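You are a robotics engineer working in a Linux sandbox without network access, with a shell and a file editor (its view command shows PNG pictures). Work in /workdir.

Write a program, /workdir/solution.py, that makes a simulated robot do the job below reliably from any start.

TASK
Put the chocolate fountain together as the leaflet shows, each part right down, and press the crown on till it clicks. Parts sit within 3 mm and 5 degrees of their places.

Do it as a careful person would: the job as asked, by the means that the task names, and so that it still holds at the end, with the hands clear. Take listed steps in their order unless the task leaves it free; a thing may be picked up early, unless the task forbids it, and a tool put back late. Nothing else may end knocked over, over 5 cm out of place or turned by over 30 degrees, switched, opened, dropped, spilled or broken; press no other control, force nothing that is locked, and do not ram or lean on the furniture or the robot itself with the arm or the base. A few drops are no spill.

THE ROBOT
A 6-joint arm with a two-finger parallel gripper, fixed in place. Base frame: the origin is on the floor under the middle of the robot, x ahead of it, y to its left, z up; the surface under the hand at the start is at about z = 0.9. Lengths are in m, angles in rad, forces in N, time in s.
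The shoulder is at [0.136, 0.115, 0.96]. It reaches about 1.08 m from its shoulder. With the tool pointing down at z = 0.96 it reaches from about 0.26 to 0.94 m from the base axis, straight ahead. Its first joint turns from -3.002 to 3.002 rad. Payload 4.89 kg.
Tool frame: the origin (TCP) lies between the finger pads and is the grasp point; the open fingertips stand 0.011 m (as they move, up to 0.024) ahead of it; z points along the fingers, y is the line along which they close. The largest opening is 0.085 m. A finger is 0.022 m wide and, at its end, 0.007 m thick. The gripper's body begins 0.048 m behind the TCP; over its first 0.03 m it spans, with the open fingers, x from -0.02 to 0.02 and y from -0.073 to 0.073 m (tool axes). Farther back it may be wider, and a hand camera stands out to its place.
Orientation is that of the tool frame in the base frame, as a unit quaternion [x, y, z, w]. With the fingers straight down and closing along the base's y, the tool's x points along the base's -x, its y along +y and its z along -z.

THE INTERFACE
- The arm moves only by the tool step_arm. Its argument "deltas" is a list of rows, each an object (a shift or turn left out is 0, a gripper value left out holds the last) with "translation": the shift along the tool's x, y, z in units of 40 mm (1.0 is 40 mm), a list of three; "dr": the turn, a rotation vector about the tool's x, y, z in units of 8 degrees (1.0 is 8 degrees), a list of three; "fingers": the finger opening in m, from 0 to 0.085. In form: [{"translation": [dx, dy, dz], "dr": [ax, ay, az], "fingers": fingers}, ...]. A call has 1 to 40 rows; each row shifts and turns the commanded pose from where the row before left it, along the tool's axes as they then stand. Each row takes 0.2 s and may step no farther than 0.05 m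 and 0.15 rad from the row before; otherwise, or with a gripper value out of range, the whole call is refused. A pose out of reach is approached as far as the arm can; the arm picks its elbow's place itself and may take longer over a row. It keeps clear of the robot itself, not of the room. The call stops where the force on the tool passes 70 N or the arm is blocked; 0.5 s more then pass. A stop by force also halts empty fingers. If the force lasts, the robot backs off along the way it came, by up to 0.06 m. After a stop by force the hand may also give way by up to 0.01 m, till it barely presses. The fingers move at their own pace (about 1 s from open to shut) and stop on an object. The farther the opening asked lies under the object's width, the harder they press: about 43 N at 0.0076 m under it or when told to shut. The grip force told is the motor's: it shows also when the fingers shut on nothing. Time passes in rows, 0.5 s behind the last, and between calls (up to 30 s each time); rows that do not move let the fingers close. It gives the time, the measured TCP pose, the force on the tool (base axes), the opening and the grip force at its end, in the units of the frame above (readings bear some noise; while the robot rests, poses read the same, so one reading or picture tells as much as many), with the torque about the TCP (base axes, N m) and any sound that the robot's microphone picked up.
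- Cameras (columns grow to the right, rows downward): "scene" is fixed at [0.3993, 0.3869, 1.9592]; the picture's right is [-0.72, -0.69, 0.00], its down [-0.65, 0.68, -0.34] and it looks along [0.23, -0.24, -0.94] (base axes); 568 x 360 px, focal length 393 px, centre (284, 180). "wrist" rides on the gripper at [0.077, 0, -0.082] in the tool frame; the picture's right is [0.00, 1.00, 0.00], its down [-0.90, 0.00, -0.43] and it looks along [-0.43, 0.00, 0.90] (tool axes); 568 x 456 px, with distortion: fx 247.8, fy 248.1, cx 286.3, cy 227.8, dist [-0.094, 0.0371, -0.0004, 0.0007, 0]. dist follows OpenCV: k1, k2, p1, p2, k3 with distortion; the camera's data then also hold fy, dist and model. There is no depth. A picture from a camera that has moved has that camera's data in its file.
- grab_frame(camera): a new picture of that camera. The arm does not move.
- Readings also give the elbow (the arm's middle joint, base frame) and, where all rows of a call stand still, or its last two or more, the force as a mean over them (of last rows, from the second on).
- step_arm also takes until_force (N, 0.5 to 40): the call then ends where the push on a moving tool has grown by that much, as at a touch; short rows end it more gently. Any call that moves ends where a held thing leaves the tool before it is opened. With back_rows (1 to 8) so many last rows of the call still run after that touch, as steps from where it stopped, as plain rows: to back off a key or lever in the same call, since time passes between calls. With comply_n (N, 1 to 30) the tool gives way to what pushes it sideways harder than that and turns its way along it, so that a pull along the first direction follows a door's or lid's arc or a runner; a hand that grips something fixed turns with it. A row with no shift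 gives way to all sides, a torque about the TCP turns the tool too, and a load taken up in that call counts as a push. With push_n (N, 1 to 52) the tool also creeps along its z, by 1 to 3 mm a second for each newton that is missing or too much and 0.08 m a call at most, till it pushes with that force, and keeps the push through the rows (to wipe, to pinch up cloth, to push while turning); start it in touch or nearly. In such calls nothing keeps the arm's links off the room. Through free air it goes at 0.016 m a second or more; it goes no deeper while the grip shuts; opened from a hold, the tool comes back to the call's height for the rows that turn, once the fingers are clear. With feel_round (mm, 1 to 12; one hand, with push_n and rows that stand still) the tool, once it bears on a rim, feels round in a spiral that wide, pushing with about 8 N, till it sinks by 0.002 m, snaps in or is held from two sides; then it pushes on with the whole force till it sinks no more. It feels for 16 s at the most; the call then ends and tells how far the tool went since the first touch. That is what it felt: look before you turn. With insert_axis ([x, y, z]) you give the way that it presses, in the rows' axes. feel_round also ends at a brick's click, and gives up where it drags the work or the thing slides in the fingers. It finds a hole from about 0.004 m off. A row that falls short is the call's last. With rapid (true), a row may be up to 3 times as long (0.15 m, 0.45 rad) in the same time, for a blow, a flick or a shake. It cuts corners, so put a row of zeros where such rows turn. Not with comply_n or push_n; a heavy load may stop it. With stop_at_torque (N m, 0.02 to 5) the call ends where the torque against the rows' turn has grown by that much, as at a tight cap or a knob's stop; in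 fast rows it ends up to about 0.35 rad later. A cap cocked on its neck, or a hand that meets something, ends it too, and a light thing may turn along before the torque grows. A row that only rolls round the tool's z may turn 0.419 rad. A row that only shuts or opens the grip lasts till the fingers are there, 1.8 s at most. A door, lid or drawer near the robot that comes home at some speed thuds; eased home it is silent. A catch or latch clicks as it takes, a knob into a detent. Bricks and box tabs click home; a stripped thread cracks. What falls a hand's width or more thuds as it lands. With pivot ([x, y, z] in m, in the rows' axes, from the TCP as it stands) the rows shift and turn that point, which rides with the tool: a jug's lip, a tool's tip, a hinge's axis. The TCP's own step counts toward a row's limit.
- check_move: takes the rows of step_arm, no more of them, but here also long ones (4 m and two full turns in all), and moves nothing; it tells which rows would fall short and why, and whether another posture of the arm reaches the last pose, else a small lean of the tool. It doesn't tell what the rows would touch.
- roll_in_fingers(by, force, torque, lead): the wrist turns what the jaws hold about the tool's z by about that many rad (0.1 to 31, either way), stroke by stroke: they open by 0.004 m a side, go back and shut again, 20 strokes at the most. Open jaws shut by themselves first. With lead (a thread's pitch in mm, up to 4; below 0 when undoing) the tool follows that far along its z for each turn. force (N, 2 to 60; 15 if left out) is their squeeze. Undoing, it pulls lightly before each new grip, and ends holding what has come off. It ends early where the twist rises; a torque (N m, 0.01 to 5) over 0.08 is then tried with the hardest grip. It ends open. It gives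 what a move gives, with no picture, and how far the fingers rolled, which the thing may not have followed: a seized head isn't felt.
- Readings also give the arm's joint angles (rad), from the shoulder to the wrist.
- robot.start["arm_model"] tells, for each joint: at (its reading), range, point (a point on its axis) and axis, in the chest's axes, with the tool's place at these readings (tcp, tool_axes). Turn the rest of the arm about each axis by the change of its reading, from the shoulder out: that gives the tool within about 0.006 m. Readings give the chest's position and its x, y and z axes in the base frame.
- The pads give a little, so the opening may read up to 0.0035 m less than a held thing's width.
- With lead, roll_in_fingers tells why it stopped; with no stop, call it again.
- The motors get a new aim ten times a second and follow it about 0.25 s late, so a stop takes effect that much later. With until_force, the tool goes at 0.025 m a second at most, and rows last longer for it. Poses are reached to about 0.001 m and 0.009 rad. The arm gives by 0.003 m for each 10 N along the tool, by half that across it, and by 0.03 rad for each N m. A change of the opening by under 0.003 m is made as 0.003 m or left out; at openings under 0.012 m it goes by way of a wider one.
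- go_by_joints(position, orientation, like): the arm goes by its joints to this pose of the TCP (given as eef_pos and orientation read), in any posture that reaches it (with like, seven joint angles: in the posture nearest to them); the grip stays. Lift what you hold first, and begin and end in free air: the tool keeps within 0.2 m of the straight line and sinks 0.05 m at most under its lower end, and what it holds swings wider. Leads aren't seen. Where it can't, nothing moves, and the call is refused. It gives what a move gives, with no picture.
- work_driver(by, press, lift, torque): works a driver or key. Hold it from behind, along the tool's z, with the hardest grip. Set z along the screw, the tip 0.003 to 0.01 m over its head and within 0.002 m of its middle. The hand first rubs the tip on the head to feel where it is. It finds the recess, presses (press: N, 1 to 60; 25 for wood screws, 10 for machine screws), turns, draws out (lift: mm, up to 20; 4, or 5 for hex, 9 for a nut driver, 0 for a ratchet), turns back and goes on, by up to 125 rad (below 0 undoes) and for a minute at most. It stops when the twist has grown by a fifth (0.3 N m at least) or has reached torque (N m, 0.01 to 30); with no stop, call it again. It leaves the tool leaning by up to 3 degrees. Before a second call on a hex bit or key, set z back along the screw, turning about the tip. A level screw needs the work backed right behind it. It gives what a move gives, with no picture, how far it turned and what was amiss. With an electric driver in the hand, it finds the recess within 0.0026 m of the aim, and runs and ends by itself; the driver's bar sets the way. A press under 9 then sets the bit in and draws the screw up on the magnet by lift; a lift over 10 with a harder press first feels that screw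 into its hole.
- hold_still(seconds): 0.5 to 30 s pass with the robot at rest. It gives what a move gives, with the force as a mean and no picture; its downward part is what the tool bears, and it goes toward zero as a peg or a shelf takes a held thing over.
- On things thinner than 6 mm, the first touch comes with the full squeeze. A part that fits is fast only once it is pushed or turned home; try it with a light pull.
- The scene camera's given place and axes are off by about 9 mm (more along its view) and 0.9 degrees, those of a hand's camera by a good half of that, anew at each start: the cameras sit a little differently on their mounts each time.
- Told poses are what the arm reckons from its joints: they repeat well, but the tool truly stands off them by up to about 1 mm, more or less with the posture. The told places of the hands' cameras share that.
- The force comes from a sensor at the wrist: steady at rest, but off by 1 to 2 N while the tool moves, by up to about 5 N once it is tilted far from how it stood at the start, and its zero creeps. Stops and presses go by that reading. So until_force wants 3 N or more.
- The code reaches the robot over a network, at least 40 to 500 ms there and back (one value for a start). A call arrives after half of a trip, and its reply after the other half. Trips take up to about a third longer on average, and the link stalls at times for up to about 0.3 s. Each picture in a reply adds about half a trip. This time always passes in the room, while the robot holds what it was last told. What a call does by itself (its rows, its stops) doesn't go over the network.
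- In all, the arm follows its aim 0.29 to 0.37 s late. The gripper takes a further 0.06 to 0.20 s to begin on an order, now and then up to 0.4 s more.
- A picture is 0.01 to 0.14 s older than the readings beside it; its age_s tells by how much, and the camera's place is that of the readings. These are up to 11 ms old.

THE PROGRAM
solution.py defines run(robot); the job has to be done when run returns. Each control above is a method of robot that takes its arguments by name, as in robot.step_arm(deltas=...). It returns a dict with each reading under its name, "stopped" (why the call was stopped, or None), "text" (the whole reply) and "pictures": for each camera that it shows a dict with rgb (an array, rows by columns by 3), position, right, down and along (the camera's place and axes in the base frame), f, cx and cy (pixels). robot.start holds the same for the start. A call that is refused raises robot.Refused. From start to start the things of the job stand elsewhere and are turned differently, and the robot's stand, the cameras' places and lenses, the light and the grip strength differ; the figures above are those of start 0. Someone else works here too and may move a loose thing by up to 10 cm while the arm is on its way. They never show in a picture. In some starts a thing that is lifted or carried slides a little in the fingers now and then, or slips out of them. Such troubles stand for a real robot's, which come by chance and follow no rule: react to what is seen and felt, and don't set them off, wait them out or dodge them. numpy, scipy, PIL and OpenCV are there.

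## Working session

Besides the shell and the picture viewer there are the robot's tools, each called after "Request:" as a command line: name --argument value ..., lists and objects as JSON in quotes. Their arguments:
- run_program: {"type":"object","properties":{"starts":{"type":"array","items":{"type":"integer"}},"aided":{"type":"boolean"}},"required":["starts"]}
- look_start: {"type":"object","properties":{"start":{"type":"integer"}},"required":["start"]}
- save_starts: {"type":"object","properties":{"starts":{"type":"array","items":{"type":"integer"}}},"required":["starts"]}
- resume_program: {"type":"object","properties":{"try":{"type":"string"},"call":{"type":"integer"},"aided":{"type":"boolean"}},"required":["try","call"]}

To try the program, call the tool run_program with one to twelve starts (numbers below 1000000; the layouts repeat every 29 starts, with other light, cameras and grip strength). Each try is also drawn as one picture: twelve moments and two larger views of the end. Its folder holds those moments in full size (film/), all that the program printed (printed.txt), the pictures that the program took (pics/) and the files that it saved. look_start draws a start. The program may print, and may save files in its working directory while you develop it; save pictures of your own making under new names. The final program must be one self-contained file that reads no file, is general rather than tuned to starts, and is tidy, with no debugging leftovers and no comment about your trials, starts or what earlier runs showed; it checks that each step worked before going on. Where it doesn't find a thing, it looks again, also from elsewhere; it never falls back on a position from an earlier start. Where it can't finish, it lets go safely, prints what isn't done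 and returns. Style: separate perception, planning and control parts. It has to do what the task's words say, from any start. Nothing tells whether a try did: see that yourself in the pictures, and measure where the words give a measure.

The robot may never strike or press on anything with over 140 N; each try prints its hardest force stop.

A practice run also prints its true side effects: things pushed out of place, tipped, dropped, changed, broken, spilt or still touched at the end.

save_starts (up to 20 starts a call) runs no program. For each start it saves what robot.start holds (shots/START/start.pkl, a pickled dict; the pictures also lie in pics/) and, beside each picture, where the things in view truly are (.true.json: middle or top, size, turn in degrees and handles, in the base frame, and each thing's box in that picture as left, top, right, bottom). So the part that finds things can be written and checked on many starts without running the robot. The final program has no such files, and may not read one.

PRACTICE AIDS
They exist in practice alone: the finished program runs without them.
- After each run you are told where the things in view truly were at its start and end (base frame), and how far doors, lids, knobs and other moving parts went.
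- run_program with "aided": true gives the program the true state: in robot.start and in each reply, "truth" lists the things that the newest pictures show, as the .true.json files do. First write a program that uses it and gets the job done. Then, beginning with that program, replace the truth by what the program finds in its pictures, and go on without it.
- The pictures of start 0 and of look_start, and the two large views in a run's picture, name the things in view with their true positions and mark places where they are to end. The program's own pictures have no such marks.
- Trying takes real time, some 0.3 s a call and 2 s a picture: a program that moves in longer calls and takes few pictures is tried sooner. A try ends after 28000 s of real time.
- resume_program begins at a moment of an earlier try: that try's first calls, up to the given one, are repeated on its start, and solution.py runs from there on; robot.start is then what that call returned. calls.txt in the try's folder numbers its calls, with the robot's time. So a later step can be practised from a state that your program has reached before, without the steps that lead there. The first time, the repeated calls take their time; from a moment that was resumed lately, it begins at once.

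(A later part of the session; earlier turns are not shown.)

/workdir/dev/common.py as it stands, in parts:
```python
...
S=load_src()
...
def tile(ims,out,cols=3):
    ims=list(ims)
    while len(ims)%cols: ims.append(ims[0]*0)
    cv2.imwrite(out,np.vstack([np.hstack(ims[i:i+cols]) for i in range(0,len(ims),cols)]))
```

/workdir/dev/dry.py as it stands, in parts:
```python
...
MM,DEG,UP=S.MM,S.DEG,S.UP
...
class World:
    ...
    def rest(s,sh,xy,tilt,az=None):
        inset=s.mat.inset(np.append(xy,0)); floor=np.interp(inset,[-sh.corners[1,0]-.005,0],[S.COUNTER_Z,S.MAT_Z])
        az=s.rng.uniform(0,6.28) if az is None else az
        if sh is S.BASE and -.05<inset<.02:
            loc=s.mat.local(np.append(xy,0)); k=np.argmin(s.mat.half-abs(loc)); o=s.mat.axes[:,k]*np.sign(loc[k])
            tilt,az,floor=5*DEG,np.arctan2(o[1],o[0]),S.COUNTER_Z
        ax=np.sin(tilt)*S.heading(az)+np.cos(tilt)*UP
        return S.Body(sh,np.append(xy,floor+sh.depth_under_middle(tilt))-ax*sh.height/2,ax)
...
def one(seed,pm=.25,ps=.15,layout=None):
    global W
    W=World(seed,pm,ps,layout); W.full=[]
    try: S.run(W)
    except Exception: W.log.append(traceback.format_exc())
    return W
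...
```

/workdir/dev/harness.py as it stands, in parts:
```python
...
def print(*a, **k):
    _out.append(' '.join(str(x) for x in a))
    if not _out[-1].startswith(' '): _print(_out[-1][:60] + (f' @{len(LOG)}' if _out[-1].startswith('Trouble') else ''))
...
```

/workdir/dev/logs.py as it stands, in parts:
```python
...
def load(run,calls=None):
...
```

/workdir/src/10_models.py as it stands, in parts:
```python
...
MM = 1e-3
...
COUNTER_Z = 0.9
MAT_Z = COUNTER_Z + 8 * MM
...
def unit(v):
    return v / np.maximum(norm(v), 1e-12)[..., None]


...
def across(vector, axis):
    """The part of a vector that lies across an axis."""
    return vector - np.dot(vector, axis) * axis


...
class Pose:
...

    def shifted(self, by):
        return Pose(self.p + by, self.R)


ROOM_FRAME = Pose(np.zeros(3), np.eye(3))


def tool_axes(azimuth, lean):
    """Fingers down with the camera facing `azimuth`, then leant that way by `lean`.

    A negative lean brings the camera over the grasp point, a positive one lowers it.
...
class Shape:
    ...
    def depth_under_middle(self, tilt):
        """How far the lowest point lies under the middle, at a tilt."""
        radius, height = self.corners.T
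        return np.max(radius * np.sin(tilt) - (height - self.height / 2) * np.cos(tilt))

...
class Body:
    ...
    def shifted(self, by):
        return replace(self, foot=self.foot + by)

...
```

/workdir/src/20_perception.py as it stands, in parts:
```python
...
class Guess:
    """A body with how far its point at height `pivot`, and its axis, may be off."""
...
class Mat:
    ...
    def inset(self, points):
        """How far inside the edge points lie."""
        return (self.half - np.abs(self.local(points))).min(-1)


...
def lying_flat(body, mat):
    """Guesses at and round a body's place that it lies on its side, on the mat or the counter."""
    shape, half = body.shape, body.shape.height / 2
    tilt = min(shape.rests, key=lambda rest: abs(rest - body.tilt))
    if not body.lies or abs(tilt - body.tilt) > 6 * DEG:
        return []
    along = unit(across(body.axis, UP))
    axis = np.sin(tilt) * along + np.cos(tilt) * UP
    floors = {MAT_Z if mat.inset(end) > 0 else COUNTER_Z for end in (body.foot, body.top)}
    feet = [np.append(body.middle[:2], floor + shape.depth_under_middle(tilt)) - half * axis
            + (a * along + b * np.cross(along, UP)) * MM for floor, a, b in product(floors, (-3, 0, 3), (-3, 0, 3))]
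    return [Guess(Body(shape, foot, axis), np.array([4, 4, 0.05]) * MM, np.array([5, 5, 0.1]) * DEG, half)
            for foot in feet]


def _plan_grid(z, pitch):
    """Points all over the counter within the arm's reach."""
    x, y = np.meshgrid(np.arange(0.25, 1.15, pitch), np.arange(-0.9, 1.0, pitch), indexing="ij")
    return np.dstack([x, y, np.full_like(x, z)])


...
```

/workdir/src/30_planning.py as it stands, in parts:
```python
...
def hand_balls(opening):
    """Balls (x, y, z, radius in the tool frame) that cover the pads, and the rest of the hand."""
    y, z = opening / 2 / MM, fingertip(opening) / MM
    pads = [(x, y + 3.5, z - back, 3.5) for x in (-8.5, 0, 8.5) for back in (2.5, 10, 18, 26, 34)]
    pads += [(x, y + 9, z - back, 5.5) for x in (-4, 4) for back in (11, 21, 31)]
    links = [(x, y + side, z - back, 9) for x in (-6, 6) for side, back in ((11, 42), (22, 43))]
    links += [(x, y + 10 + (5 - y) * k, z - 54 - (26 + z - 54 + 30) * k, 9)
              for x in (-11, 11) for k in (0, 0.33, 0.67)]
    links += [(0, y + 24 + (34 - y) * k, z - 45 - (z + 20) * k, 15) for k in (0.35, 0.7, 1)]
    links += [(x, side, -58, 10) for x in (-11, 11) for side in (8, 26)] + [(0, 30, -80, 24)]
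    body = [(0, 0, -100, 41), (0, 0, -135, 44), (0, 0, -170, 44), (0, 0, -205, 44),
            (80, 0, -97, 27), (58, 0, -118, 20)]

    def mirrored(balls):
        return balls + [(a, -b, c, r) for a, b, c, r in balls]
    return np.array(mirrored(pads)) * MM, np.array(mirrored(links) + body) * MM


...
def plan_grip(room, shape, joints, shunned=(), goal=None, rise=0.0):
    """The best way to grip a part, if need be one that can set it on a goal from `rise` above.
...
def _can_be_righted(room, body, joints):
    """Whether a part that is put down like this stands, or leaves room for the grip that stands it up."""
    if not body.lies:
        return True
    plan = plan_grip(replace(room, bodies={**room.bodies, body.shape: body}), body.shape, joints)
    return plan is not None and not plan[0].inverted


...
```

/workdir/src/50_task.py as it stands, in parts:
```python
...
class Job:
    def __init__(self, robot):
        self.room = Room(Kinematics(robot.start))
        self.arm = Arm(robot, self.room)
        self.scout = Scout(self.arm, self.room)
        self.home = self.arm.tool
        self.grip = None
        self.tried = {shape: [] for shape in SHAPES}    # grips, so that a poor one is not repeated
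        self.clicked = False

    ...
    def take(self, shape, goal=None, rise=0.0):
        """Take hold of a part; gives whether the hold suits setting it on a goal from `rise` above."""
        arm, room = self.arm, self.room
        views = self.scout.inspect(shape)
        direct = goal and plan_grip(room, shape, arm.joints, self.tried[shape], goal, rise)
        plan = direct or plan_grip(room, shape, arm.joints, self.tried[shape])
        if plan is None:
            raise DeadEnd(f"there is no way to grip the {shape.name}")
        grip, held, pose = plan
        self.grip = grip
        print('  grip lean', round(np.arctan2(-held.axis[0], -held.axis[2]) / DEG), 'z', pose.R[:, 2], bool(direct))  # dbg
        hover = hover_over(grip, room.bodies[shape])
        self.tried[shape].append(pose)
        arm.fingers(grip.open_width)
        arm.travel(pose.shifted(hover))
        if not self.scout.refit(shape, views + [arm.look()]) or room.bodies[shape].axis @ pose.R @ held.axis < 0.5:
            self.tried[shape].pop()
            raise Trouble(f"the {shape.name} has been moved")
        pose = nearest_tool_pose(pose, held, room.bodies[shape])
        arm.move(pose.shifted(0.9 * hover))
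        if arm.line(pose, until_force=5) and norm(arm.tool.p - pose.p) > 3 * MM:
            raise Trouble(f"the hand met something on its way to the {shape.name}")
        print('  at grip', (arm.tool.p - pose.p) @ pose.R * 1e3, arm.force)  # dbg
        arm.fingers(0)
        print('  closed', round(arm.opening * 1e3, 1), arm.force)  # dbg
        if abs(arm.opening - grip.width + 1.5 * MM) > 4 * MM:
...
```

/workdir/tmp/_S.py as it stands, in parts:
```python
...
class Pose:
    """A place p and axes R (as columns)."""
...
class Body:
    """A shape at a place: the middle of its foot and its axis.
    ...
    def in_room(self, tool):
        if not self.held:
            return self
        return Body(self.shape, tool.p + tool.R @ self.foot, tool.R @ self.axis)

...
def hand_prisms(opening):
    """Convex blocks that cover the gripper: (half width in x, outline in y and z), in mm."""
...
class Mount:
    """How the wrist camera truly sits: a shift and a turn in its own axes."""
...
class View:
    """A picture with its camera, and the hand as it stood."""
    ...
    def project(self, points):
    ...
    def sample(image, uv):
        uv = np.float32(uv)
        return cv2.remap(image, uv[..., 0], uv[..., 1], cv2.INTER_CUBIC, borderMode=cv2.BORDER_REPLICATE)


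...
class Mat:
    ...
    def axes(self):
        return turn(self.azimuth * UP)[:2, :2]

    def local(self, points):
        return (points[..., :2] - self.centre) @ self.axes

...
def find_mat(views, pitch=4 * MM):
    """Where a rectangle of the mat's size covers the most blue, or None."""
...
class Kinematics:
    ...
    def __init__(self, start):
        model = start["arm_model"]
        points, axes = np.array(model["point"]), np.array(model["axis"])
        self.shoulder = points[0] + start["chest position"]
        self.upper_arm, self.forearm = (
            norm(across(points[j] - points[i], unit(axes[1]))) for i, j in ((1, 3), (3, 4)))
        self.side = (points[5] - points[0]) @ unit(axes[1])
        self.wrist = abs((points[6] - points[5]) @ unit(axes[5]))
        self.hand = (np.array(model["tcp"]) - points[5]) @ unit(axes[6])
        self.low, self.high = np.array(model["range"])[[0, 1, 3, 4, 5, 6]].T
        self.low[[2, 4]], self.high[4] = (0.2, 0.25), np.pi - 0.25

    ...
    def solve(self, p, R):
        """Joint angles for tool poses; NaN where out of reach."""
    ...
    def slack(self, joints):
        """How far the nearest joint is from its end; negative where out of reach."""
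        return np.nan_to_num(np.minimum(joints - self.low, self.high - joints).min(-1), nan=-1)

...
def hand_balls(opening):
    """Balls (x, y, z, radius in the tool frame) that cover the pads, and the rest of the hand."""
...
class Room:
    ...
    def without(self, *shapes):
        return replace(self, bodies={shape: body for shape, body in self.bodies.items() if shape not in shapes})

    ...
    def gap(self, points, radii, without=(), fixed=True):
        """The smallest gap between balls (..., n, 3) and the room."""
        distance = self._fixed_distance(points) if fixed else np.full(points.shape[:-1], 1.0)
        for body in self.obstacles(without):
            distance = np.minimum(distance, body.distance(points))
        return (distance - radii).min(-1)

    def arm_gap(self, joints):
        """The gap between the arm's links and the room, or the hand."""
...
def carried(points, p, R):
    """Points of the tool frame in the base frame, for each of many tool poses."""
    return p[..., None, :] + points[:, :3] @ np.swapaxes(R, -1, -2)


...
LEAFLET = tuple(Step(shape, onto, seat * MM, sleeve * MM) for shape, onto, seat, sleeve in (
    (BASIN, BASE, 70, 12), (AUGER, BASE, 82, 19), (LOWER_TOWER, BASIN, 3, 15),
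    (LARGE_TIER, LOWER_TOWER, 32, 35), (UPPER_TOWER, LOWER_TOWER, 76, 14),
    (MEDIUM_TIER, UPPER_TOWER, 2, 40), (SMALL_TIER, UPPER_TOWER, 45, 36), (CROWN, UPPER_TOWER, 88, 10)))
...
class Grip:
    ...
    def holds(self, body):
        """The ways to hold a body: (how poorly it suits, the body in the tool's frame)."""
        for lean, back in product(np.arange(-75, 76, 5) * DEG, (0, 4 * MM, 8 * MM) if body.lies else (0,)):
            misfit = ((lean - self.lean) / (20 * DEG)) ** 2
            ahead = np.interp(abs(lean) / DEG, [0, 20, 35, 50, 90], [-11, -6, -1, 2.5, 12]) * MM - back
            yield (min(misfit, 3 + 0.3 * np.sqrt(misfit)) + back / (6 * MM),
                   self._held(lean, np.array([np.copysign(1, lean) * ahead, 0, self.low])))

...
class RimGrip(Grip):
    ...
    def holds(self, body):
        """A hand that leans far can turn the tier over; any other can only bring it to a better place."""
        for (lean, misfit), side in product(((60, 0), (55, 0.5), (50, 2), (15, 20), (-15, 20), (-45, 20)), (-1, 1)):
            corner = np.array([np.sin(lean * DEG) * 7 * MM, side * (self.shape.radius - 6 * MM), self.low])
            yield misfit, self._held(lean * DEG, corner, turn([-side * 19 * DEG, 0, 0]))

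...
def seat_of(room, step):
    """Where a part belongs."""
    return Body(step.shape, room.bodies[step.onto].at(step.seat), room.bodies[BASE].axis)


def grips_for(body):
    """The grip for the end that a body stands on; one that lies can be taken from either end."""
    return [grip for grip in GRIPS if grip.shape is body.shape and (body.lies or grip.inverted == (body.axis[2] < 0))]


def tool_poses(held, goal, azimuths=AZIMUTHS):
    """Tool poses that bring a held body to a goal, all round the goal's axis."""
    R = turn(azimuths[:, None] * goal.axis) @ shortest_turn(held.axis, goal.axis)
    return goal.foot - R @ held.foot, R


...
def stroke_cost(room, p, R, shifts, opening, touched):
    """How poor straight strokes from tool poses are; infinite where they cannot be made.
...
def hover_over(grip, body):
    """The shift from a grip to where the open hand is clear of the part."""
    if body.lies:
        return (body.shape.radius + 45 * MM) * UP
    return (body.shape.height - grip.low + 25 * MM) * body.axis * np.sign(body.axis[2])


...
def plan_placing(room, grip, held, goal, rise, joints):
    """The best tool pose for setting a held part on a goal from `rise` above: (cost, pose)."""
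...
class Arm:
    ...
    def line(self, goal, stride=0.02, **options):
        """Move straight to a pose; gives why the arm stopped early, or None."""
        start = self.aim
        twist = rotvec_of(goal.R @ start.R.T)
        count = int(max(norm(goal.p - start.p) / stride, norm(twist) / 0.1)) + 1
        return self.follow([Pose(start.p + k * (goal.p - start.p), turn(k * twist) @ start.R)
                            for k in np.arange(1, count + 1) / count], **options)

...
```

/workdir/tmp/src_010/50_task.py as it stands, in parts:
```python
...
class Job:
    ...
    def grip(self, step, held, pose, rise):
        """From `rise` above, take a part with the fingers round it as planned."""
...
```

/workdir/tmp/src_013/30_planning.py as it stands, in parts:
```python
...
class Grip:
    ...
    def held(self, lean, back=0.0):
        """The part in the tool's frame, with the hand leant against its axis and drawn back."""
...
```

View /workdir/tmp/m.png

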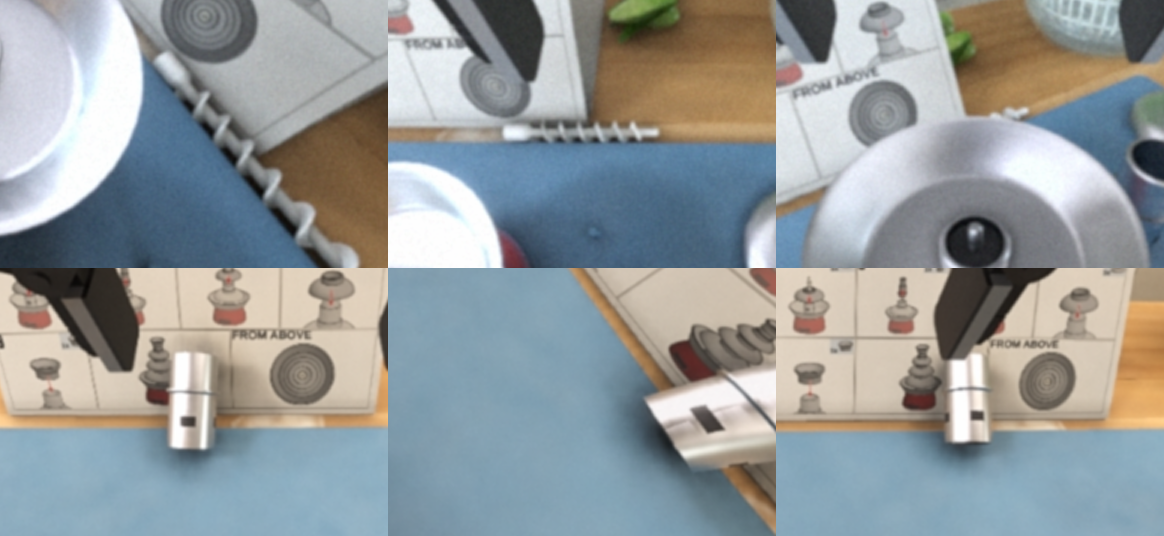

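```bash
cd /workdir/dev; cat > u9.py <<'EOF'
from common import *
ims=[]
for s in (0,2,5,6,9,13,17,22):
    st=pickle.load(open(f'/workdir/shots/{s}/start.pkl','rb'))
    v=S.View(st['pictures']['scene'],S.Mount())
    T=S.Pose(np.array(st['eef_pos']),S.Rotation.from_quat(st['orientation']).as_matrix())
    u=v.project(T.p+T.R@[0,0,-0.08]).astype(int)
    if not(45<u[0]<520 and 45<u[1]<315): continue
    im=np.uint8(st['pictures']['scene']['rgb'])[u[1]-45:u[1]+45,u[0]-45:u[0]+45,::-1]
    im=np.uint8(255*(cv2.resize(im,None,fx=4,fy=4,interpolation=cv2.INTER_CUBIC)/255)**.6).copy()
    for p,c in (((-.0486,-.019,-.0835),(0,0,255)),((-.0486,.019,-.0835),(0,0,255)),((0,0,0),(0,255,0)),((.077,0,-.082),(255,0,0))):
        q=(v.project(T.p+T.R@p)-u+45.5)*4; cv2.circle(im,tuple(q.astype(int).tolist()),3,c,-1)
    ims.append(im)
tile(ims[:3],'/workdir/tmp/m.png',3); print(len(ims))
EOF
python3 u9.py
```

```text
8
```

View /workdir/tmp/m.png

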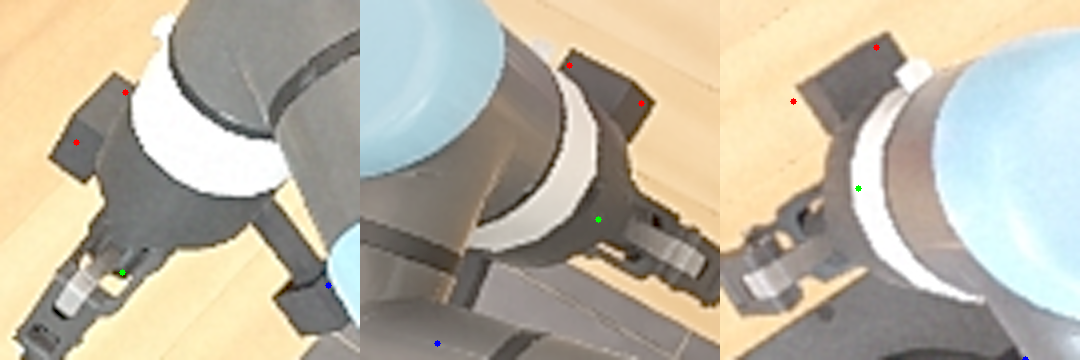

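```bash
cd /workdir/dev; cat > u9.py <<'EOF'
from common import *
from itertools import product
ims=[]
X,Y,Z=(-52,-30),(-20,20),(-110,-83)
for s in (0,2,5,6,9,13,17,22):
    st=pickle.load(open(f'/workdir/shots/{s}/start.pkl','rb'))
    v=S.View(st['pictures']['scene'],S.Mount())
    T=S.Pose(np.array(st['eef_pos']),S.Rotation.from_quat(st['orientation']).as_matrix())
    P=lambda p:v.project(T.p+np.array(p,float)*1e-3@T.R.T)
    # align on the dark hand
    dark=np.float32(v.image.max(2)<130); m=np.zeros(dark.shape,np.float32)
    for pr in S.hand_prisms(st['opening']): cv2.fillConvexPoly(m,cv2.convexHull(np.int32(np.rint(P(pr*1e3)))),1)
    ring=cv2.dilate(m,np.ones((7,7)))-m; k=m/m.sum()-ring/ring.sum()
    sh=max(product(range(-14,15),repeat=2),key=lambda d:(np.roll(k,d[::-1],(0,1))*dark).sum())
    u=(P([-10,0,-80])+sh).astype(int)
    if not(40<u[0]<525 and 40<u[1]<320): continue
    im=np.uint8(st['pictures']['scene']['rgb'])[u[1]-40:u[1]+40,u[0]-40:u[0]+40,::-1]
    im=np.uint8(255*(cv2.resize(im,None,fx=4,fy=4,interpolation=cv2.INTER_CUBIC)/255)**.6).copy()
    Q=lambda p:tuple(((P(p)+sh-u+40.5)*4).astype(int).tolist())
    C=list(product(X,Y,Z))
    for a in C:
        for b in C:
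            if sum(i!=j for i,j in zip(a,b))==1 and min(a[0],b[0])==X[0]: cv2.line(im,Q(a),Q(b),(0,0,255),1)
    for t in np.linspace(0,6.28,30): cv2.circle(im,Q((38*np.cos(t),38*np.sin(t),-135)),1,(255,0,0),-1)
    for p in product((-11,11),(-50,-43,43,50),(11,)): cv2.circle(im,Q(p),2,(0,200,0),-1)
    ims.append(im)
tile(ims[:8],'/workdir/tmp/m.png',4); print(len(ims))
EOF
python3 u9.py
```

```text
8
```

View /workdir/tmp/m.png

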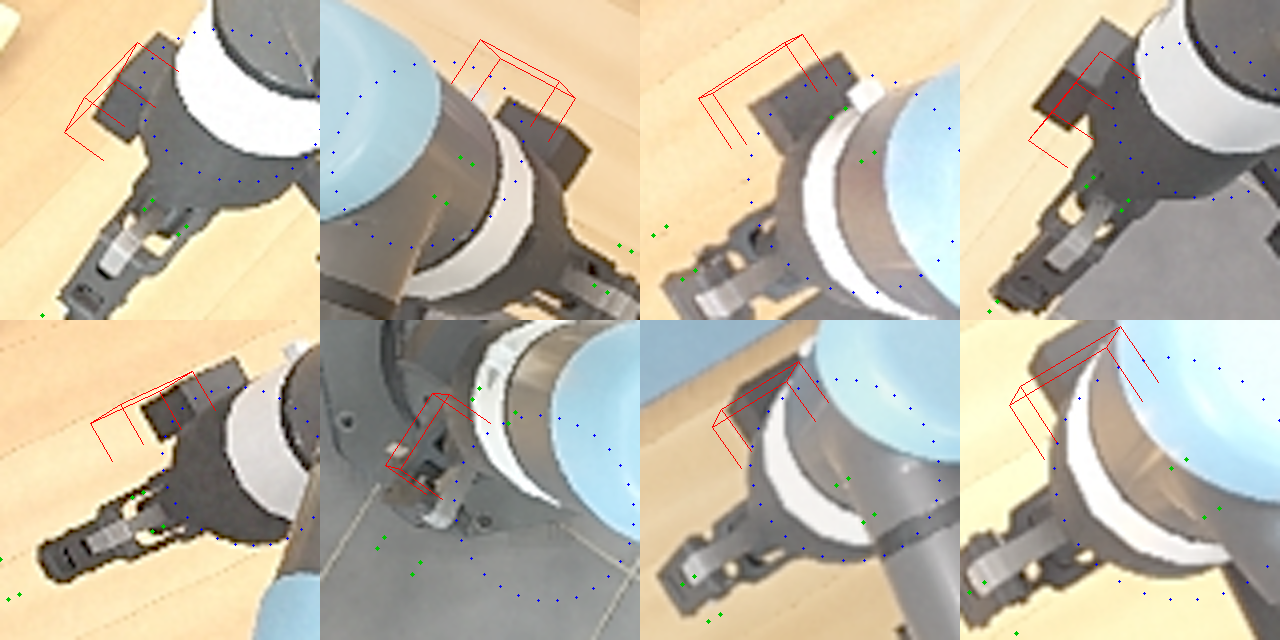

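```bash
cd /workdir; python3 - <<'EOF'
def edit(p,*pairs):
    s=open(p).read()
    for a,b in pairs:
        assert s.count(a)==1,a
        s=s.replace(a,b)
    open(p,'w').write(s)
edit('src/30_planning.py',("""            (80, 0, -97, 27), (58, 0, -118, 20)]
""","""            (80, 0, -97, 27), (58, 0, -118, 20),        # the camera
            (-41, 9, -97, 20), (-41, -9, -97, 20)]      # the box across from it
"""))
edit('src/50_task.py',
("        direct = goal and plan_grip(room, shape, arm.joints, self.tried[shape], goal, rise)\n        plan = direct or plan_grip(room, shape, arm.joints, self.tried[shape])\n",
 "        tried = self.tried[shape]\n        direct = goal and len(tried) < 2 and plan_grip(room, shape, arm.joints, tried, goal, rise)\n        plan = direct or plan_grip(room, shape, arm.joints, tried)\n"),
("        self.tried[shape].append(pose)\n","        tried.append(pose)\n"),
("            self.tried[shape].pop()\n            raise","            tried.pop()\n            raise"),
("        self.tried[shape].pop()\n        arm.held","        tried.clear()\n        arm.held"),
("    # grips, so that a poor one is not repeated","    # grips that failed, so that they are not repeated"))
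EOF
grep -n "tried" src/*.py; cd dev; (python3 dry.py 600 640 > ../tmp/dry_a.txt 2>&1 &) ; python3 dry.py 640 680 > ../tmp/dry_b.txt 2>&1; sleep 20; cat ../tmp/dry_a.txt ../tmp/dry_b.txt | grep -c OK; cat ../tmp/dry_a.txt ../tmp/dry_b.txt | grep -v "OK.*\[\] \[\]" | cut -c1-220
```

```text
src/50_task.py:258:        self.tried = {shape: [] for shape in SHAPES}    # grips that failed, so that they are not repeated
src/50_task.py:271:        tried = self.tried[shape]
src/50_task.py:272:        direct = goal and len(tried) < 2 and plan_grip(room, shape, arm.joints, tried, goal, rise)
src/50_task.py:273:        plan = direct or plan_grip(room, shape, arm.joints, tried)
src/50_task.py:280:        tried.append(pose)
src/50_task.py:284:            tried.pop()
src/50_task.py:295:        tried.clear()
79
611 FAIL 942 45s slips 2 ['0.0'] ['Giving up: the upper tower cannot be stood upright.', 'Trouble: the upper tower cannot be stood upright.'] []
    park upper tower [712. 395. 931.] 90>95
    Trouble: the upper tower cannot be stood upright.
    park upper tower [712. 395. 931.] 90>95
    park upper tower [712. 395. 931.] 90>95
    park upper tower [712. 395. 931.] 90>95
    park upper tower [712. 395. 931.] 90>95
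    Trouble: the upper tower cannot be stood upright.
    park upper tower [712. 395. 931.] 90>95
    park upper tower [712. 395. 931.] 90>95
    park upper tower [712. 395. 931.] 90>95
    park upper tower [712. 395. 931.] 90>95
    Trouble: the upper tower cannot be stood upright.
    Giving up: the upper tower cannot be stood upright.
    Not done: set on the upper tower, set on the medium tier, set on the small tier, set on the crown, press the crown on.
637 OK  373 21s slips 4  [] ['pads-10(large tier)@156']
642 OK  750 42s slips 12  [] ['pads-5(medium tier)@274', 'reach@471']
```

```bash
cd /workdir/dev; cat dry.py | head -150; cat dry_why.py | head -40; grep -A40 "^611" ../tmp/dry_a.txt | head -5
```

```text
"""Task logic and planning against an ideal world with moved and dropped parts."""
import sys,time,traceback,builtins
from t12 import *
from dataclasses import replace
MM,DEG,UP=S.MM,S.DEG,S.UP
W=None
class Refused(Exception): pass
class World:
    Refused=Refused
    def __init__(s,seed,pm,ps,layout=None):
        s.rng=np.random.default_rng(seed); s.pm,s.ps=pm,ps
        s.start,room=true_room(seed%29 if layout is None else layout); s.mat=room.mat; s.K=room.kinematics
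        s.truth=dict(room.bodies); s.log=[]; s.stack=[S.BASE]; s.moved=set(); s.hits=[]
        if S.BASE not in s.truth: s.truth[S.BASE]=s.rest(S.BASE,s.mat.point(0,0)[:2],0)
        s.truth[S.BASE]=s.rest(S.BASE,s.truth[S.BASE].middle[:2],0)
        for sh in S.SHAPES:
            if sh not in s.truth: s.scatter(sh,s.mat.point(-.2,s.rng.uniform(-.2,.3))[:2],.1,sh.rests[1] if 'tower' in sh.name else 0)
        s.pose=S.Pose(np.array(s.start['eef_pos']),Rotation.from_quat(s.start['orientation']).as_matrix())
        s.opening=.085; s.held=None; s.calls=0; s.pressed=False
    def rest(s,sh,xy,tilt,az=None):
        inset=s.mat.inset(np.append(xy,0)); floor=np.interp(inset,[-sh.corners[1,0]-.005,0],[S.COUNTER_Z,S.MAT_Z])
        az=s.rng.uniform(0,6.28) if az is None else az
        if sh is S.BASE and -.05<inset<.02:
            loc=s.mat.local(np.append(xy,0)); k=np.argmin(s.mat.half-abs(loc)); o=s.mat.axes[:,k]*np.sign(loc[k])
            tilt,az,floor=5*DEG,np.arctan2(o[1],o[0]),S.COUNTER_Z
        ax=np.sin(tilt)*S.heading(az)+np.cos(tilt)*UP
        return S.Body(sh,np.append(xy,floor+sh.depth_under_middle(tilt))-ax*sh.height/2,ax)
    def scatter(s,sh,xy,far,tilt):
        for k in range(400):
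            p=xy+s.rng.uniform(.3,1)*(far+k*5e-4)*S.heading(s.rng.uniform(0,6.28))[:2]
            x,y=s.mat.local(np.append(p,0))
            b=s.rest(sh,p,tilt); pts=S.body_balls(b); loc=s.mat.local(pts[:,:3])
            if x<-.36 or loc[:,0].max()>.165 or abs(y)>.45: continue
            if all((o.distance(pts[:,:3])-pts[:,3]).min()>.004 and o.distance(b.middle)>0 and (o.lies or S.norm(o.middle[:2]-p)>o.shape.radius) for q,o in s.truth.items() if q is not sh): break
        s.truth[sh]=b; return b
    def reply(s,stopped=None,text=''):
        s.calls+=1
        if s.calls>2500: raise RuntimeError('endless')
        return dict(eef_pos=s.pose.p,orientation=Rotation.from_matrix(s.pose.R).as_quat(),contact_force=[0,0,0],opening=s.opening,text=text,stopped=stopped)
    def hold_still(s,seconds): return s.reply()
    def seat(s,sh):
        if len(s.stack)<9 and S.LEAFLET[len(s.stack)-1].shape is sh:
            st=S.LEAFLET[len(s.stack)-1]; return S.Body(sh,s.truth[st.onto].at(st.seat),s.truth[S.BASE].axis)
    def touches(s,pose):
        if s.held is None:
            if S.CROWN in s.stack and abs(s.opening-S.PRESS_OPENING)<1e-6:
                return (pose.p+pose.R[:,2]*S.fingertip(s.opening))[2]-.011*abs(pose.R[2,0])<s.truth[S.CROWN].top[2]
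            return False
        b=s.held.in_room(pose); seat=s.seat(b.shape)
        if seat and S.norm(S.across(b.foot-seat.foot,seat.axis))<.005: return (b.foot-seat.foot)@seat.axis<0
        return b.middle[2]-b.shape.depth_under_middle(b.tilt)<(S.MAT_Z if s.mat.inset(b.middle)>0 else S.COUNTER_Z)-1e-4
    def step_arm(s,deltas,until_force=None):
        if 'fingers' in deltas[0]: return s.fingers(deltas[0]['fingers'])
        poses=[]; why=None
        slip=s.rng.integers(len(deltas)) if s.held and s.held.shape is not S.BASE and len(deltas)>8 and not until_force and s.rng.random()<s.ps else -1
        for i,r in enumerate(deltas):
            t,w=np.array(r['translation'])*.04,np.array(r['dr'])*8*DEG
            if S.norm(t)>.05 or S.norm(w)>.15 or not np.isfinite(t).all(): raise Refused('row too long')
            a=s.pose
            for k in (np.linspace(0,1,41)[1:] if until_force else [1]):
                s.pose=S.Pose(a.p+a.R@t*k,a.R@S.turn(w*k))
                if until_force and (a.R@t)[2]<0 and s.touches(s.pose): why='as much as was asked'; break
            poses.append(s.pose)
            if why or i==slip: break
        s.check(poses)
        if slip>=0:
            sh=s.held.shape; s.held=None; s.opening=0
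            b=s.scatter(sh,s.pose.p[:2],.1,s.rng.choice([t for t in sh.rests if not 5*DEG<t<45*DEG])); why='the held thing left the tool'
            s.log.append(f'slip {sh.name} {b.middle*1e3} {b.tilt/DEG:.0f}')
        text=''
        if not until_force and s.held is None and s.touches(s.pose) and not s.pressed: s.pressed=True; text='heard: snap'
        return s.reply(why,text)
    def check(s,poses):
        p,R=np.array([q.p for q in poses]),np.array([q.R for q in poses]); J=s.K.solve(p,R)
        if s.K.slack(J).min()<-.15: s.hits.append(f'reach@{s.calls}'); return
        g=s.job.grip.shape if s.job.grip else None
        room=S.Room(s.K,s.mat,s.truth,False); pads,rest=S.hand_balls(s.opening)
        gaps=dict(hand=room.gap(S.carried(rest,p,R),rest[:,3]).min(),pads=room.gap(S.carried(pads,p,R),pads[:,3],(g,)).min(),arm=room.arm_gap(J).min())
        if s.held:
            b=S.body_balls(s.held); gaps['held']=room.gap(S.carried(b,p,R),b[:,3],s.stack if S.norm((s.held.in_room(poses[-1]).middle-s.truth[S.BASE].middle)[:2])<.03 or S.norm((s.held.in_room(poses[0]).middle-s.truth[S.BASE].middle)[:2])<.03 else (),fixed=False).min() if g is not S.BASE else 1
        s.hits+=[f'{k}{v*1e3:.0f}({g and g.name})@{s.calls}' for k,v in gaps.items() if v<-.002]
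    def fingers(s,o):
        g=s.job.grip
        if o==0:
            b=s.truth.pop(g.shape); s.held=g.squared(b.in_hand(s.pose)); s.opening=g.width-1.5*MM
            if g.shape is not S.BASE and g.shape in s.stack: s.stack.remove(g.shape)
            return s.reply()
        s.opening=o
        if s.held:
            b=s.held.in_room(s.pose); sh=b.shape; s.held=None; seat=s.seat(sh)
            if seat and S.norm(b.foot-seat.foot)<.006: s.truth[sh]=seat; s.stack.append(sh)
            else:
                rim=isinstance(g,S.RimGrip); steady=np.arctan2(sh.corners[1,0],sh.height/2)
                tilt=0 if b.tilt<(75*DEG if rim else steady) else np.pi if b.tilt>135*DEG and np.pi in sh.rests else min(sh.rests[1:] or [0],key=lambda t:abs(t-b.tilt))
                s.truth[sh]=s.rest(sh,b.middle[:2],tilt,np.arctan2(b.axis[1],b.axis[0])); s.log.append(f'park {sh.name} {b.middle*1e3} {b.tilt/DEG:.0f}>{tilt/DEG:.0f}')
        return s.reply()
    def look(s):
        g=s.job.grip
        if g and s.held is None and g.shape in s.truth and abs(s.opening-g.open_width)<1e-6 and g.shape not in s.moved and g.shape is not S.AUGER and g.shape not in s.stack[1:]:
            s.moved.add(g.shape); b=s.truth[g.shape]
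            if s.rng.random()<(.7 if g.shape is S.BASE else s.pm):
                b=s.scatter(g.shape,b.middle[:2],.1,b.tilt if b.tilt>45*DEG else 0); s.log.append(f'moved {g.shape.name} {b.middle*1e3}')
        return 'view'
def true(b):
    return W.held if b.held else W.truth.get(b.shape)
def close(b):
    t=true(b); return t is not None and S.norm(t.middle-b.middle)<.012 and t.axis@b.axis>.9
S.Arm.look=lambda self:W.look(); S.Arm.look_from_above=lambda self:'view'
S.debug=lambda *a:None; S.truth_error=lambda b:''
_fm=S.find_mat
S.find_mat=lambda v:W.mat if not v or v[0]=='view' else _fm(v); S.red_spots=lambda *a:None
S.detect=lambda sh,*a:(.9,W.truth[sh]); S.calibrate=lambda b,v:b
S.support=lambda b,v,o=():.8 if v and close(b) else .1
S.fit=lambda gs,*a,**k:[true(g.body) if close(g.body) else g.body for g in gs]
S.is_gone=lambda b,v,o:bool(v) and not close(b) and S.norm(b.middle[:2]-W.pose.p[:2])<.3
S.find_near=lambda b,*a:(.8,true(b)) if close(b) else (.1,b)
S.find_askew=lambda b,*a:(.1,b)
S.find_parts=lambda shs,v,*a:[(.9,W.truth[sh]) for sh in shs if sh in W.truth and v]
S.find_stack=lambda st,*a:(.8,[W.truth[b.shape] for b in st])
S.find_in_hand=lambda h,*a:(.8,W.held)
def out(*a,**k):
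    t=' '.join(map(str,a))
    if not t.startswith(' ') and not t.startswith('gone'): W.log.append(t)
    W.full.append(t)
S.print=out
_init=S.Job.__init__
def init(self,robot): _init(self,robot); W.job=self
S.Job.__init__=init
def one(seed,pm=.25,ps=.15,layout=None):
    global W
    W=World(seed,pm,ps,layout); W.full=[]
    try: S.run(W)
    except Exception: W.log.append(traceback.format_exc())
    return W
if __name__=='__main__':
    np.set_printoptions(precision=0)
    lay=[int(x) for x in sys.argv[3].split(',')] if len(sys.argv)>3 else None
    for seed in range(int(sys.argv[1]),int(sys.argv[2])):
        t=time.time(); w=one(seed,layout=lay[seed%len(lay)] if lay else None)
        odd=[l for l in w.log if l.startswith(('Trouble','Giving','Trace')) and 'has been moved' not in l and 'left the tool' not in l]
        print(seed,'OK ' if w.pressed else 'FAIL',w.calls,f'{time.time()-t:.0f}s','slips',sum(l.startswith('slip') for l in w.log),[l[9:] for l in w.full if l.startswith('  strays')][:4] or '',sorted(set(odd)),w.hits[:4],flush=True)
        if not w.pressed: print('    '+'\n    '.join(w.log[-14:]),flush=True)
from dry import *
import dry
np.set_printoptions(precision=0,linewidth=220)
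pr=S.plan_route
seen=[]
def spy(room,a,b,opening,held=None):
    try: return pr(room,a,b,opening,held)
    except S.NoWay as e:
        if len(seen)<1:
            seen.append(1)
            K=room.kinematics; ja,jb=K.solve(a.p,a.R),K.solve(b.p,b.R)
            print(' ',e,'from',a.p*1e3,a.R[:,2]*100,'to',b.p*1e3,b.R[:,2]*100,'held',held and held.shape.name,'unsure',room.unsure,'base',room.bodies[S.BASE].middle*1e3,'\n  J',ja/DEG,jb/DEG)
            if np.isfinite(ja+jb).all():
                balls=S.moving_balls(opening,held); wo=() if held is None else (held.shape,)
                for name,p0 in(('start',a),('goal',b)):
                    p=p0.p+np.linspace(0,.27,19)[:,None]*UP; R=np.tile(p0.R,(19,1,1)); J=K.solve(p,R); ok=np.isfinite(J).all(1)
                    print('  up from',name,'hand',room.gap(S.carried(balls,p,R),balls[:,3],wo)*1e3,'\n     arm',room.arm_gap(J[ok])*1e3)
                J=np.linspace(ja,jb,20); p,R,_=K.place(J)
                print('  direct hand',room.gap(S.carried(balls,p,R),balls[:,3],wo)*1e3,'\n     arm',room.arm_gap(J)*1e3)
        raise
S.plan_route=spy
for seed in map(int,sys.argv[1:]):
    seen.clear(); print(seed); w=one(seed); print('  ',[l for l in w.log if not l.startswith('Trouble')][-4:])
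611 FAIL 942 45s slips 2 ['0.0'] ['Giving up: the upper tower cannot be stood upright.', 'Trouble: the upper tower cannot be stood upright.'] []
    park upper tower [712. 395. 931.] 90>95
    Trouble: the upper tower cannot be stood upright.
    park upper tower [712. 395. 931.] 90>95
    park upper tower [712. 395. 931.] 90>95
```

```bash
cd /workdir/dev; cat > dry4.py <<'EOF'
from dry import *
import dry
np.set_printoptions(precision=1,linewidth=200,suppress=True)
pp=S.plan_parking; n=[0]
def spy(room,grip,held,tool,joints):
    pose=pp(room,grip,held,tool,joints)
    if grip.shape is S.UPPER_TOWER:
        n[0]+=1
        if n[0]<4: print('park inv',grip.inverted,'lean',round(np.arctan2(-held.axis[0],-held.axis[2])/DEG),'tilt',round(held.in_room(pose).tilt/DEG),held.in_room(pose).middle*1e3,held.in_room(pose).axis,'base',room.bodies[S.BASE].middle*1e3,'shoulder',room.kinematics.shoulder*1e3,[s.name for s in room.bodies])
        if n[0]==3:
            body=held.in_room(pose); r=replace(room,bodies={**room.bodies,body.shape:body}); step=S.LEAFLET[4]; goal=S.seat_of(r,step)
            for g in S.grips_for(body):
                for m,h in g.holds(body):
                    p,R=S.tool_poses(h,body); c,j=S.stroke_cost(r,p,R,np.linspace(0,1,4)[:,None]*S.hover_over(g,body),g.open_width,(body.shape,))
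                    if np.isfinite(c).any():
                        up=S.Body(body.shape,np.array([.712,.395,S.MAT_Z]),UP); p,R=S.tool_poses(h,up); pads,rest=S.hand_balls(g.open_width)
                        print(g.inverted,round(np.arctan2(-h.axis[0],-h.axis[2])/DEG),round(m,1),round(c.min(),1),'place',round(S.plan_placing(r,g,h,goal,.07,j[np.argmin(c)])[0],1),'stand',round(S.stroke_cost(r.without(body.shape),p,R,[0*UP],g.open_width,())[0].min(),1))
            raise SystemExit
    return pose
S.plan_parking=spy
one(611)
EOF
python3 dry4.py
```

```text
park inv True lean 120 tilt 90 [711.9 395.1 931. ] [ 1.  -0.3 -0. ] base [716.  182.  958.5] shoulder [ 60.   0. 960.] ['medium tier', 'small tier', 'crown', 'base', 'basin', 'auger', 'lower tower', 'large tier']
park inv True lean 115 tilt 90 [711.9 395.1 931. ] [ 1.  -0.3 -0. ] base [716.  182.  958.5] shoulder [ 60.   0. 960.] ['medium tier', 'small tier', 'crown', 'base', 'basin', 'auger', 'lower tower', 'large tier']
park inv True lean 115 tilt 90 [711.9 395.1 931. ] [ 1.  -0.3 -0. ] base [716.  182.  958.5] shoulder [ 60.   0. 960.] ['medium tier', 'small tier', 'crown', 'base', 'basin', 'auger', 'lower tower', 'large tier']
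False -75 3.1 2.3 place 0.7 stand inf
False -75 3.7 2.0 place 0.7 stand inf
False -75 4.4 1.8 place 0.7 stand inf
False -70 3.6 2.3 place 0.6 stand 1.9
False -65 2.9 2.5 place 0.6 stand 0.5
False -60 2.3 4.6 place 0.6 stand 0.3
False 55 5.8 3.9 place 0.4 stand 0.0
False 65 5.9 2.0 place 0.5 stand 0.2
False 70 6.0 3.0 place 0.5 stand 1.7
False 75 4.7 2.3 place 0.5 stand inf
False 75 5.4 1.9 place 0.5 stand inf
False 75 6.1 1.6 place 0.5 stand inf
True 105 0.3 0.0 place inf stand inf
True 105 0.9 0.0 place inf stand inf
True 105 1.6 0.0 place inf stand inf
True 110 0.1 0.0 place inf stand inf
True 110 0.7 0.0 place inf stand inf
True 110 1.4 0.0 place inf stand inf
True 115 0.0 0.0 place inf stand inf
True 115 0.7 0.0 place inf stand inf
True 115 1.3 0.0 place inf stand inf
True 120 0.1 0.7 place inf stand inf
True 120 0.7 0.0 place inf stand inf
True 120 1.4 0.0 place inf stand inf
True 125 0.3 0.1 place inf stand inf
True 125 0.9 0.0 place inf stand inf
True 125 1.6 0.0 place inf stand inf
True 130 0.6 0.8 place inf stand inf
True 130 1.2 0.0 place inf stand inf
True 130 1.9 0.0 place inf stand inf
True 135 1.0 0.9 place inf stand inf
True 135 1.7 0.0 place inf stand inf
True 135 2.3 0.0 place inf stand inf
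True 140 1.6 1.0 place inf stand inf
True 140 2.2 0.1 place inf stand inf
True 140 2.9 0.0 place inf stand inf
True 145 2.9 3.0 place inf stand inf
True 145 3.6 1.8 place inf stand inf
True -150 4.4 2.5 place inf stand inf
True -150 5.1 1.1 place inf stand inf
True -150 5.8 0.8 place inf stand inf
True -145 4.5 2.1 place inf stand inf
True -145 5.2 0.5 place inf stand inf
True -145 5.8 0.1 place inf stand inf
True -140 4.6 1.5 place inf stand inf
True -140 5.2 0.2 place inf stand inf
True -140 5.9 0.0 place inf stand inf
True -135 4.6 1.1 place inf stand inf
True -135 5.3 0.1 place inf stand inf
True -135 6.0 0.0 place inf stand inf
True -130 4.7 0.8 place inf stand inf
True -130 5.4 0.0 place inf stand inf
True -130 6.1 0.0 place inf stand inf
True -125 4.8 0.5 place inf stand inf
True -125 5.5 0.0 place inf stand inf
True -125 6.1 0.0 place inf stand inf
True -120 4.9 0.3 place inf stand inf
True -120 5.5 0.0 place inf stand inf
True -120 6.2 0.0 place inf stand inf
True -115 5.0 0.1 place inf stand inf
True -115 5.6 0.0 place inf stand inf
True -115 6.3 0.0 place inf stand inf
True -110 5.0 0.0 place inf stand inf
True -110 5.7 0.0 place inf stand inf
True -110 6.4 0.0 place inf stand inf
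True -105 5.1 0.0 place inf stand inf
True -105 5.8 0.0 place inf stand inf
True -105 6.4 0.0 place inf stand inf
```

```bash
cd /workdir/dev; cat > dry4.py <<'EOF'
from dry import *
import dry
np.set_printoptions(precision=1,linewidth=200,suppress=True)
pg=S.plan_grip; n=[0]
def spy(r,shape,joints,shunned=(),goal=None,rise=0.):
    out=pg(r,shape,joints,shunned,goal,rise)
    if shape is S.UPPER_TOWER and goal and out is None:
        n[0]+=1
        if n[0]==3:
            body=r.bodies[shape]; print(body.middle*1e3,body.axis,rise,[(b.shape.name,b.middle*1e3) for b in r.bodies.values()])
            for g in S.grips_for(body)[:1]:
                for m,h in g.holds(body):
                    lean=round(np.arctan2(-h.axis[0],-h.axis[2])/DEG)
                    if abs(lean)<55: continue
                    p,R=S.tool_poses(h,body); i=np.argmin(R[:,2,2]); p,R=p[i:i+1],R[i:i+1]; pads,rest=S.hand_balls(g.open_width); J=r.kinematics.solve(p,R)
                    print(lean,round(m,1),R[0,:,2],R[0,2,1].round(2),'pads %.1f body %.1f arm %.1f slack %.2f'%(r.gap(S.carried(pads,p,R),pads[:,3],(shape,))[0]*1e3,r.gap(S.carried(rest,p,R),rest[:,3])[0]*1e3,r.arm_gap(J)[0]*1e3,r.kinematics.slack(J)[0]))
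            raise SystemExit
    return out
S.plan_grip=spy
one(611)
EOF
python3 dry4.py | cut -c1-330
```

```text
[711.9 395.1 928.6] [ 1.  -0.3 -0.1] 0.11499999999999996 [('medium tier', array([ 682., -122.,  924.])), ('small tier', array([890., 277., 922.])), ('crown', array([676., 527., 919.])), ('base', array([716. , 182. , 958.5])), ('basin', array([716. , 182. , 995.5])), ('auger', array([ 716.,  182., 1066.])), ('lower tower', array(
-75 3.1 [-0.3  0.  -0.9] 0.05 pads 3.6 body 21.0 arm 8.3 slack 0.36
-75 3.7 [-0.3  0.  -0.9] 0.05 pads 7.6 body 23.5 arm 11.5 slack 0.35
-75 4.4 [-0.3  0.  -0.9] 0.05 pads 11.6 body 26.5 arm 14.5 slack 0.33
-70 2.2 [-0.4  0.1 -0.9] 0.06 pads 2.8 body 20.0 arm -8.3 slack 0.15
-70 2.9 [-0.4  0.1 -0.9] 0.06 pads 6.7 body 22.5 arm -5.9 slack 0.12
-70 3.6 [-0.4  0.1 -0.9] 0.06 pads 10.7 body 25.5 arm -4.0 slack 0.10/workdir/tmp/_S.py:125: RuntimeWarning: invalid value encountered in cast
  row = np.clip(np.rint((height / MM + 110) * 2), 0, 799).astype(int)
/workdir/tmp/_S.py:126: RuntimeWarning: invalid value encountered in cast
  col = np.clip(np.rint(radius / MM * 2), 0, 439).astype(int)
```

```bash
cd /workdir; python3 - <<'EOF'
def edit(p,*pairs):
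    s=open(p).read()
    for a,b in pairs:
        assert s.count(a)==1,a
        s=s.replace(a,b)
    open(p,'w').write(s)
edit('src/10_models.py',('''    def shifted(self, by):
        return replace(self, foot=self.foot + by)
''','''    def shifted(self, by):
        return replace(self, foot=self.foot + by)

    def laid_on(self, floor):
        """A lying body as it comes to rest on a level floor."""
        tilt = min(self.shape.rests, key=lambda rest: abs(rest - self.tilt))
        axis = np.sin(tilt) * unit(across(self.axis, UP)) + np.cos(tilt) * UP
        middle = np.append(self.middle[:2], floor + self.shape.depth_under_middle(tilt))
        return Body(self.shape, middle - axis * self.shape.height / 2, axis)
'''))
s=open('src/20_perception.py').read()
old=s[s.index('    shape, half = body.shape, body.shape.height / 2\n    tilt = min'):s.index('def _plan_grid')]
edit('src/20_perception.py',(old,'''    if not body.lies or abs(body.laid_on(MAT_Z).tilt - body.tilt) > 6 * DEG:
        return []
    along = unit(across(body.axis, UP))
    floors = {MAT_Z if mat.inset(end) > 0 else COUNTER_Z for end in (body.foot, body.top)}
    return [Guess(body.laid_on(floor).shifted((a * along + b * np.cross(along, UP)) * MM),
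                  np.array([4, 4, 0.05]) * MM, np.array([5, 5, 0.1]) * DEG, body.shape.height / 2)
            for floor, a, b in product(floors, (-3, 0, 3), (-3, 0, 3))]


'''))
edit('src/30_planning.py',("bodies={**room.bodies, body.shape: body}), body.shape, joints)","bodies={**room.bodies, body.shape: body.laid_on(MAT_Z)}), body.shape, joints)"))
EOF
cd dev; sed -i 's/^S.find_askew=lambda b,\*a:(.1,b)/&; S.find_fallen=lambda sh,st,*a:(.1,st[0])/' dry.py; python3 dry.py 611 612;  (python3 dry.py 800 850 > ../tmp/dry_a.txt 2>&1 &) ; timeout 560 python3 dry.py 850 900 > ../tmp/dry_b.txt 2>&1;  cat ../tmp/dry_a.txt ../tmp/dry_b.txt | grep -c OK; cat ../tmp/dry_a.txt ../tmp/dry_b.txt | grep -v "OK.*\[\] \[\]" | cut -c1-220
```

```text
611 OK  443 29s slips 4 ['0.0', '0.0'] [] ['reach@196']
98
810 FAIL 65 30s slips 1  ['Giving up: there is no way to grip the auger.', 'Trouble: there is no way to grip the auger.'] []
    slip auger [892. 130. 918.] 90
    Trouble: the held thing left the tool.
    Trouble: there is no way to grip the auger.
    Trouble: there is no way to grip the auger.
    Trouble: there is no way to grip the auger.
    Giving up: there is no way to grip the auger.
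    Not done: set on the auger, set on the lower tower, set on the large tier, set on the upper tower, set on the medium tier, set on the small tier, set on the crown, press the crown on.
883 OK  309 19s slips 4  [] ['hand-10(auger)@67']
894 OK  246 9s slips 2  [] ['pads-9(upper tower)@116']
897 FAIL 65 19s slips 1  ['Giving up: there is no way to grip the auger.', 'Trouble: there is no way to grip the auger.'] []
    slip auger [966.  85. 918.] 90
    Trouble: the held thing left the tool.
    Trouble: there is no way to grip the auger.
    Trouble: there is no way to grip the auger.
    Trouble: there is no way to grip the auger.
    Giving up: there is no way to grip the auger.
    Not done: set on the auger, set on the lower tower, set on the large tier, set on the upper tower, set on the medium tier, set on the small tier, set on the crown, press the crown on.
```

```bash
cd /workdir/dev; cat > dry5.py <<'EOF'
from dry import *
import dry,warnings
warnings.simplefilter('ignore')
np.set_printoptions(precision=2,linewidth=200,suppress=True)
pg=S.plan_grip; hb=S.hand_balls
def spy(r,shape,joints,shunned=(),goal=None,rise=0.):
    out=pg(r,shape,joints,shunned,goal,rise)
    if shape is S.AUGER and not goal and out is None and not r.unsure:
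        body=r.bodies[shape]; print('mat-local',r.mat.local(body.foot)*1e3,r.mat.local(body.top)*1e3,'base',r.mat.local(r.bodies[S.BASE].foot)*1e3)
        S.hand_balls=lambda o:(hb(o)[0],hb(o)[1][:-2]); print(' without box',pg(r,shape,joints) is not None); S.hand_balls=hb
        rows=[]
        for g in S.grips_for(body):
            for m,h in g.holds(body):
                p,R=S.tool_poses(h,body); pads,rest=S.hand_balls(g.open_width); J=r.kinematics.solve(p,R)
                a,b,c,d=r.gap(S.carried(pads,p,R),pads[:,3],(shape,)),r.gap(S.carried(rest,p,R),rest[:,3]),r.arm_gap(np.nan_to_num(J)),r.kinematics.slack(J)
                w=np.minimum.reduce([a-.0015,b-.003,c-.012,(d-.06)/10]); i=np.argmax(w); rows.append((w[i]*1e3,g.low,g.inverted,R[i,:,2],a[i]*1e3,b[i]*1e3,c[i]*1e3,d[i]))
        for x in sorted(rows,key=lambda x:-x[0])[:3]: print('  %.1f %.3f %s %s pads %.1f body %.1f arm %.1f slack %.2f'%x)
        raise SystemExit
    return out
S.plan_grip=spy
for s in (810,897):
    try: one(s)
    except SystemExit: pass
EOF
python3 dry5.py
```

```text
mat-local [ 13.76 -73.14] [150.26  -6.27] base [39. 46.]
 without box False
  -0.4 0.100 True [ 0.63  0.33 -0.71] pads 1.1 body 8.6 arm 57.6 slack 0.88
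  -0.7 0.100 True [ 0.73  0.37 -0.57] pads 0.8 body 10.0 arm 28.8 slack 0.31
  -1.1 0.100 True [ 0.67  0.36 -0.64] pads 0.4 body 10.3 arm 52.4 slack 0.33
mat-local [153.28  -8.65] [ 158.   -160.58] base [39. 46.]
 without box False
  -6.7 0.098 False [ 0.4   0.35 -0.85] pads -5.2 body -2.0 arm 53.0 slack 0.82
  -7.2 0.098 False [ 0.38  0.43 -0.82] pads -5.7 body -3.0 arm 48.4 slack 0.78
  -7.8 0.098 False [ 0.48  0.27 -0.83] pads -6.3 body 4.8 arm 39.0 slack 0.92
```

```bash
cd /workdir/dev; cat > u10.py <<'EOF'
from common import *
ims=[]
for s in range(29):
    st=pickle.load(open(f'/workdir/shots/{s}/start.pkl','rb'))
    v=S.View(st['pictures']['scene'],S.Mount()); mat=S.find_mat([v])
    x,y=np.meshgrid(np.arange(.31,.13,-.0025),np.arange(.52,-.52,-.0025),indexing='ij')
    P=np.dstack([mat.centre+np.dstack([x,y])@mat.axes.T,np.full_like(x,.903)])
    im=np.uint8(np.clip(v.sample(v.image,v.project(P)),0,255))[:,:,::-1].copy()
    for d,c in ((.172,(0,0,255)),(.21,(255,0,0))): im[int((.31-d)/.0025),::4]=c
    im[-1]=0; im[:,-2:]=0; cv2.putText(im,str(s),(2,68),0,.4,(0,0,0)); ims.append(im)
tile(ims,'/workdir/tmp/m.png',3)
EOF
python3 u10.py
```

```text
(no output)
```

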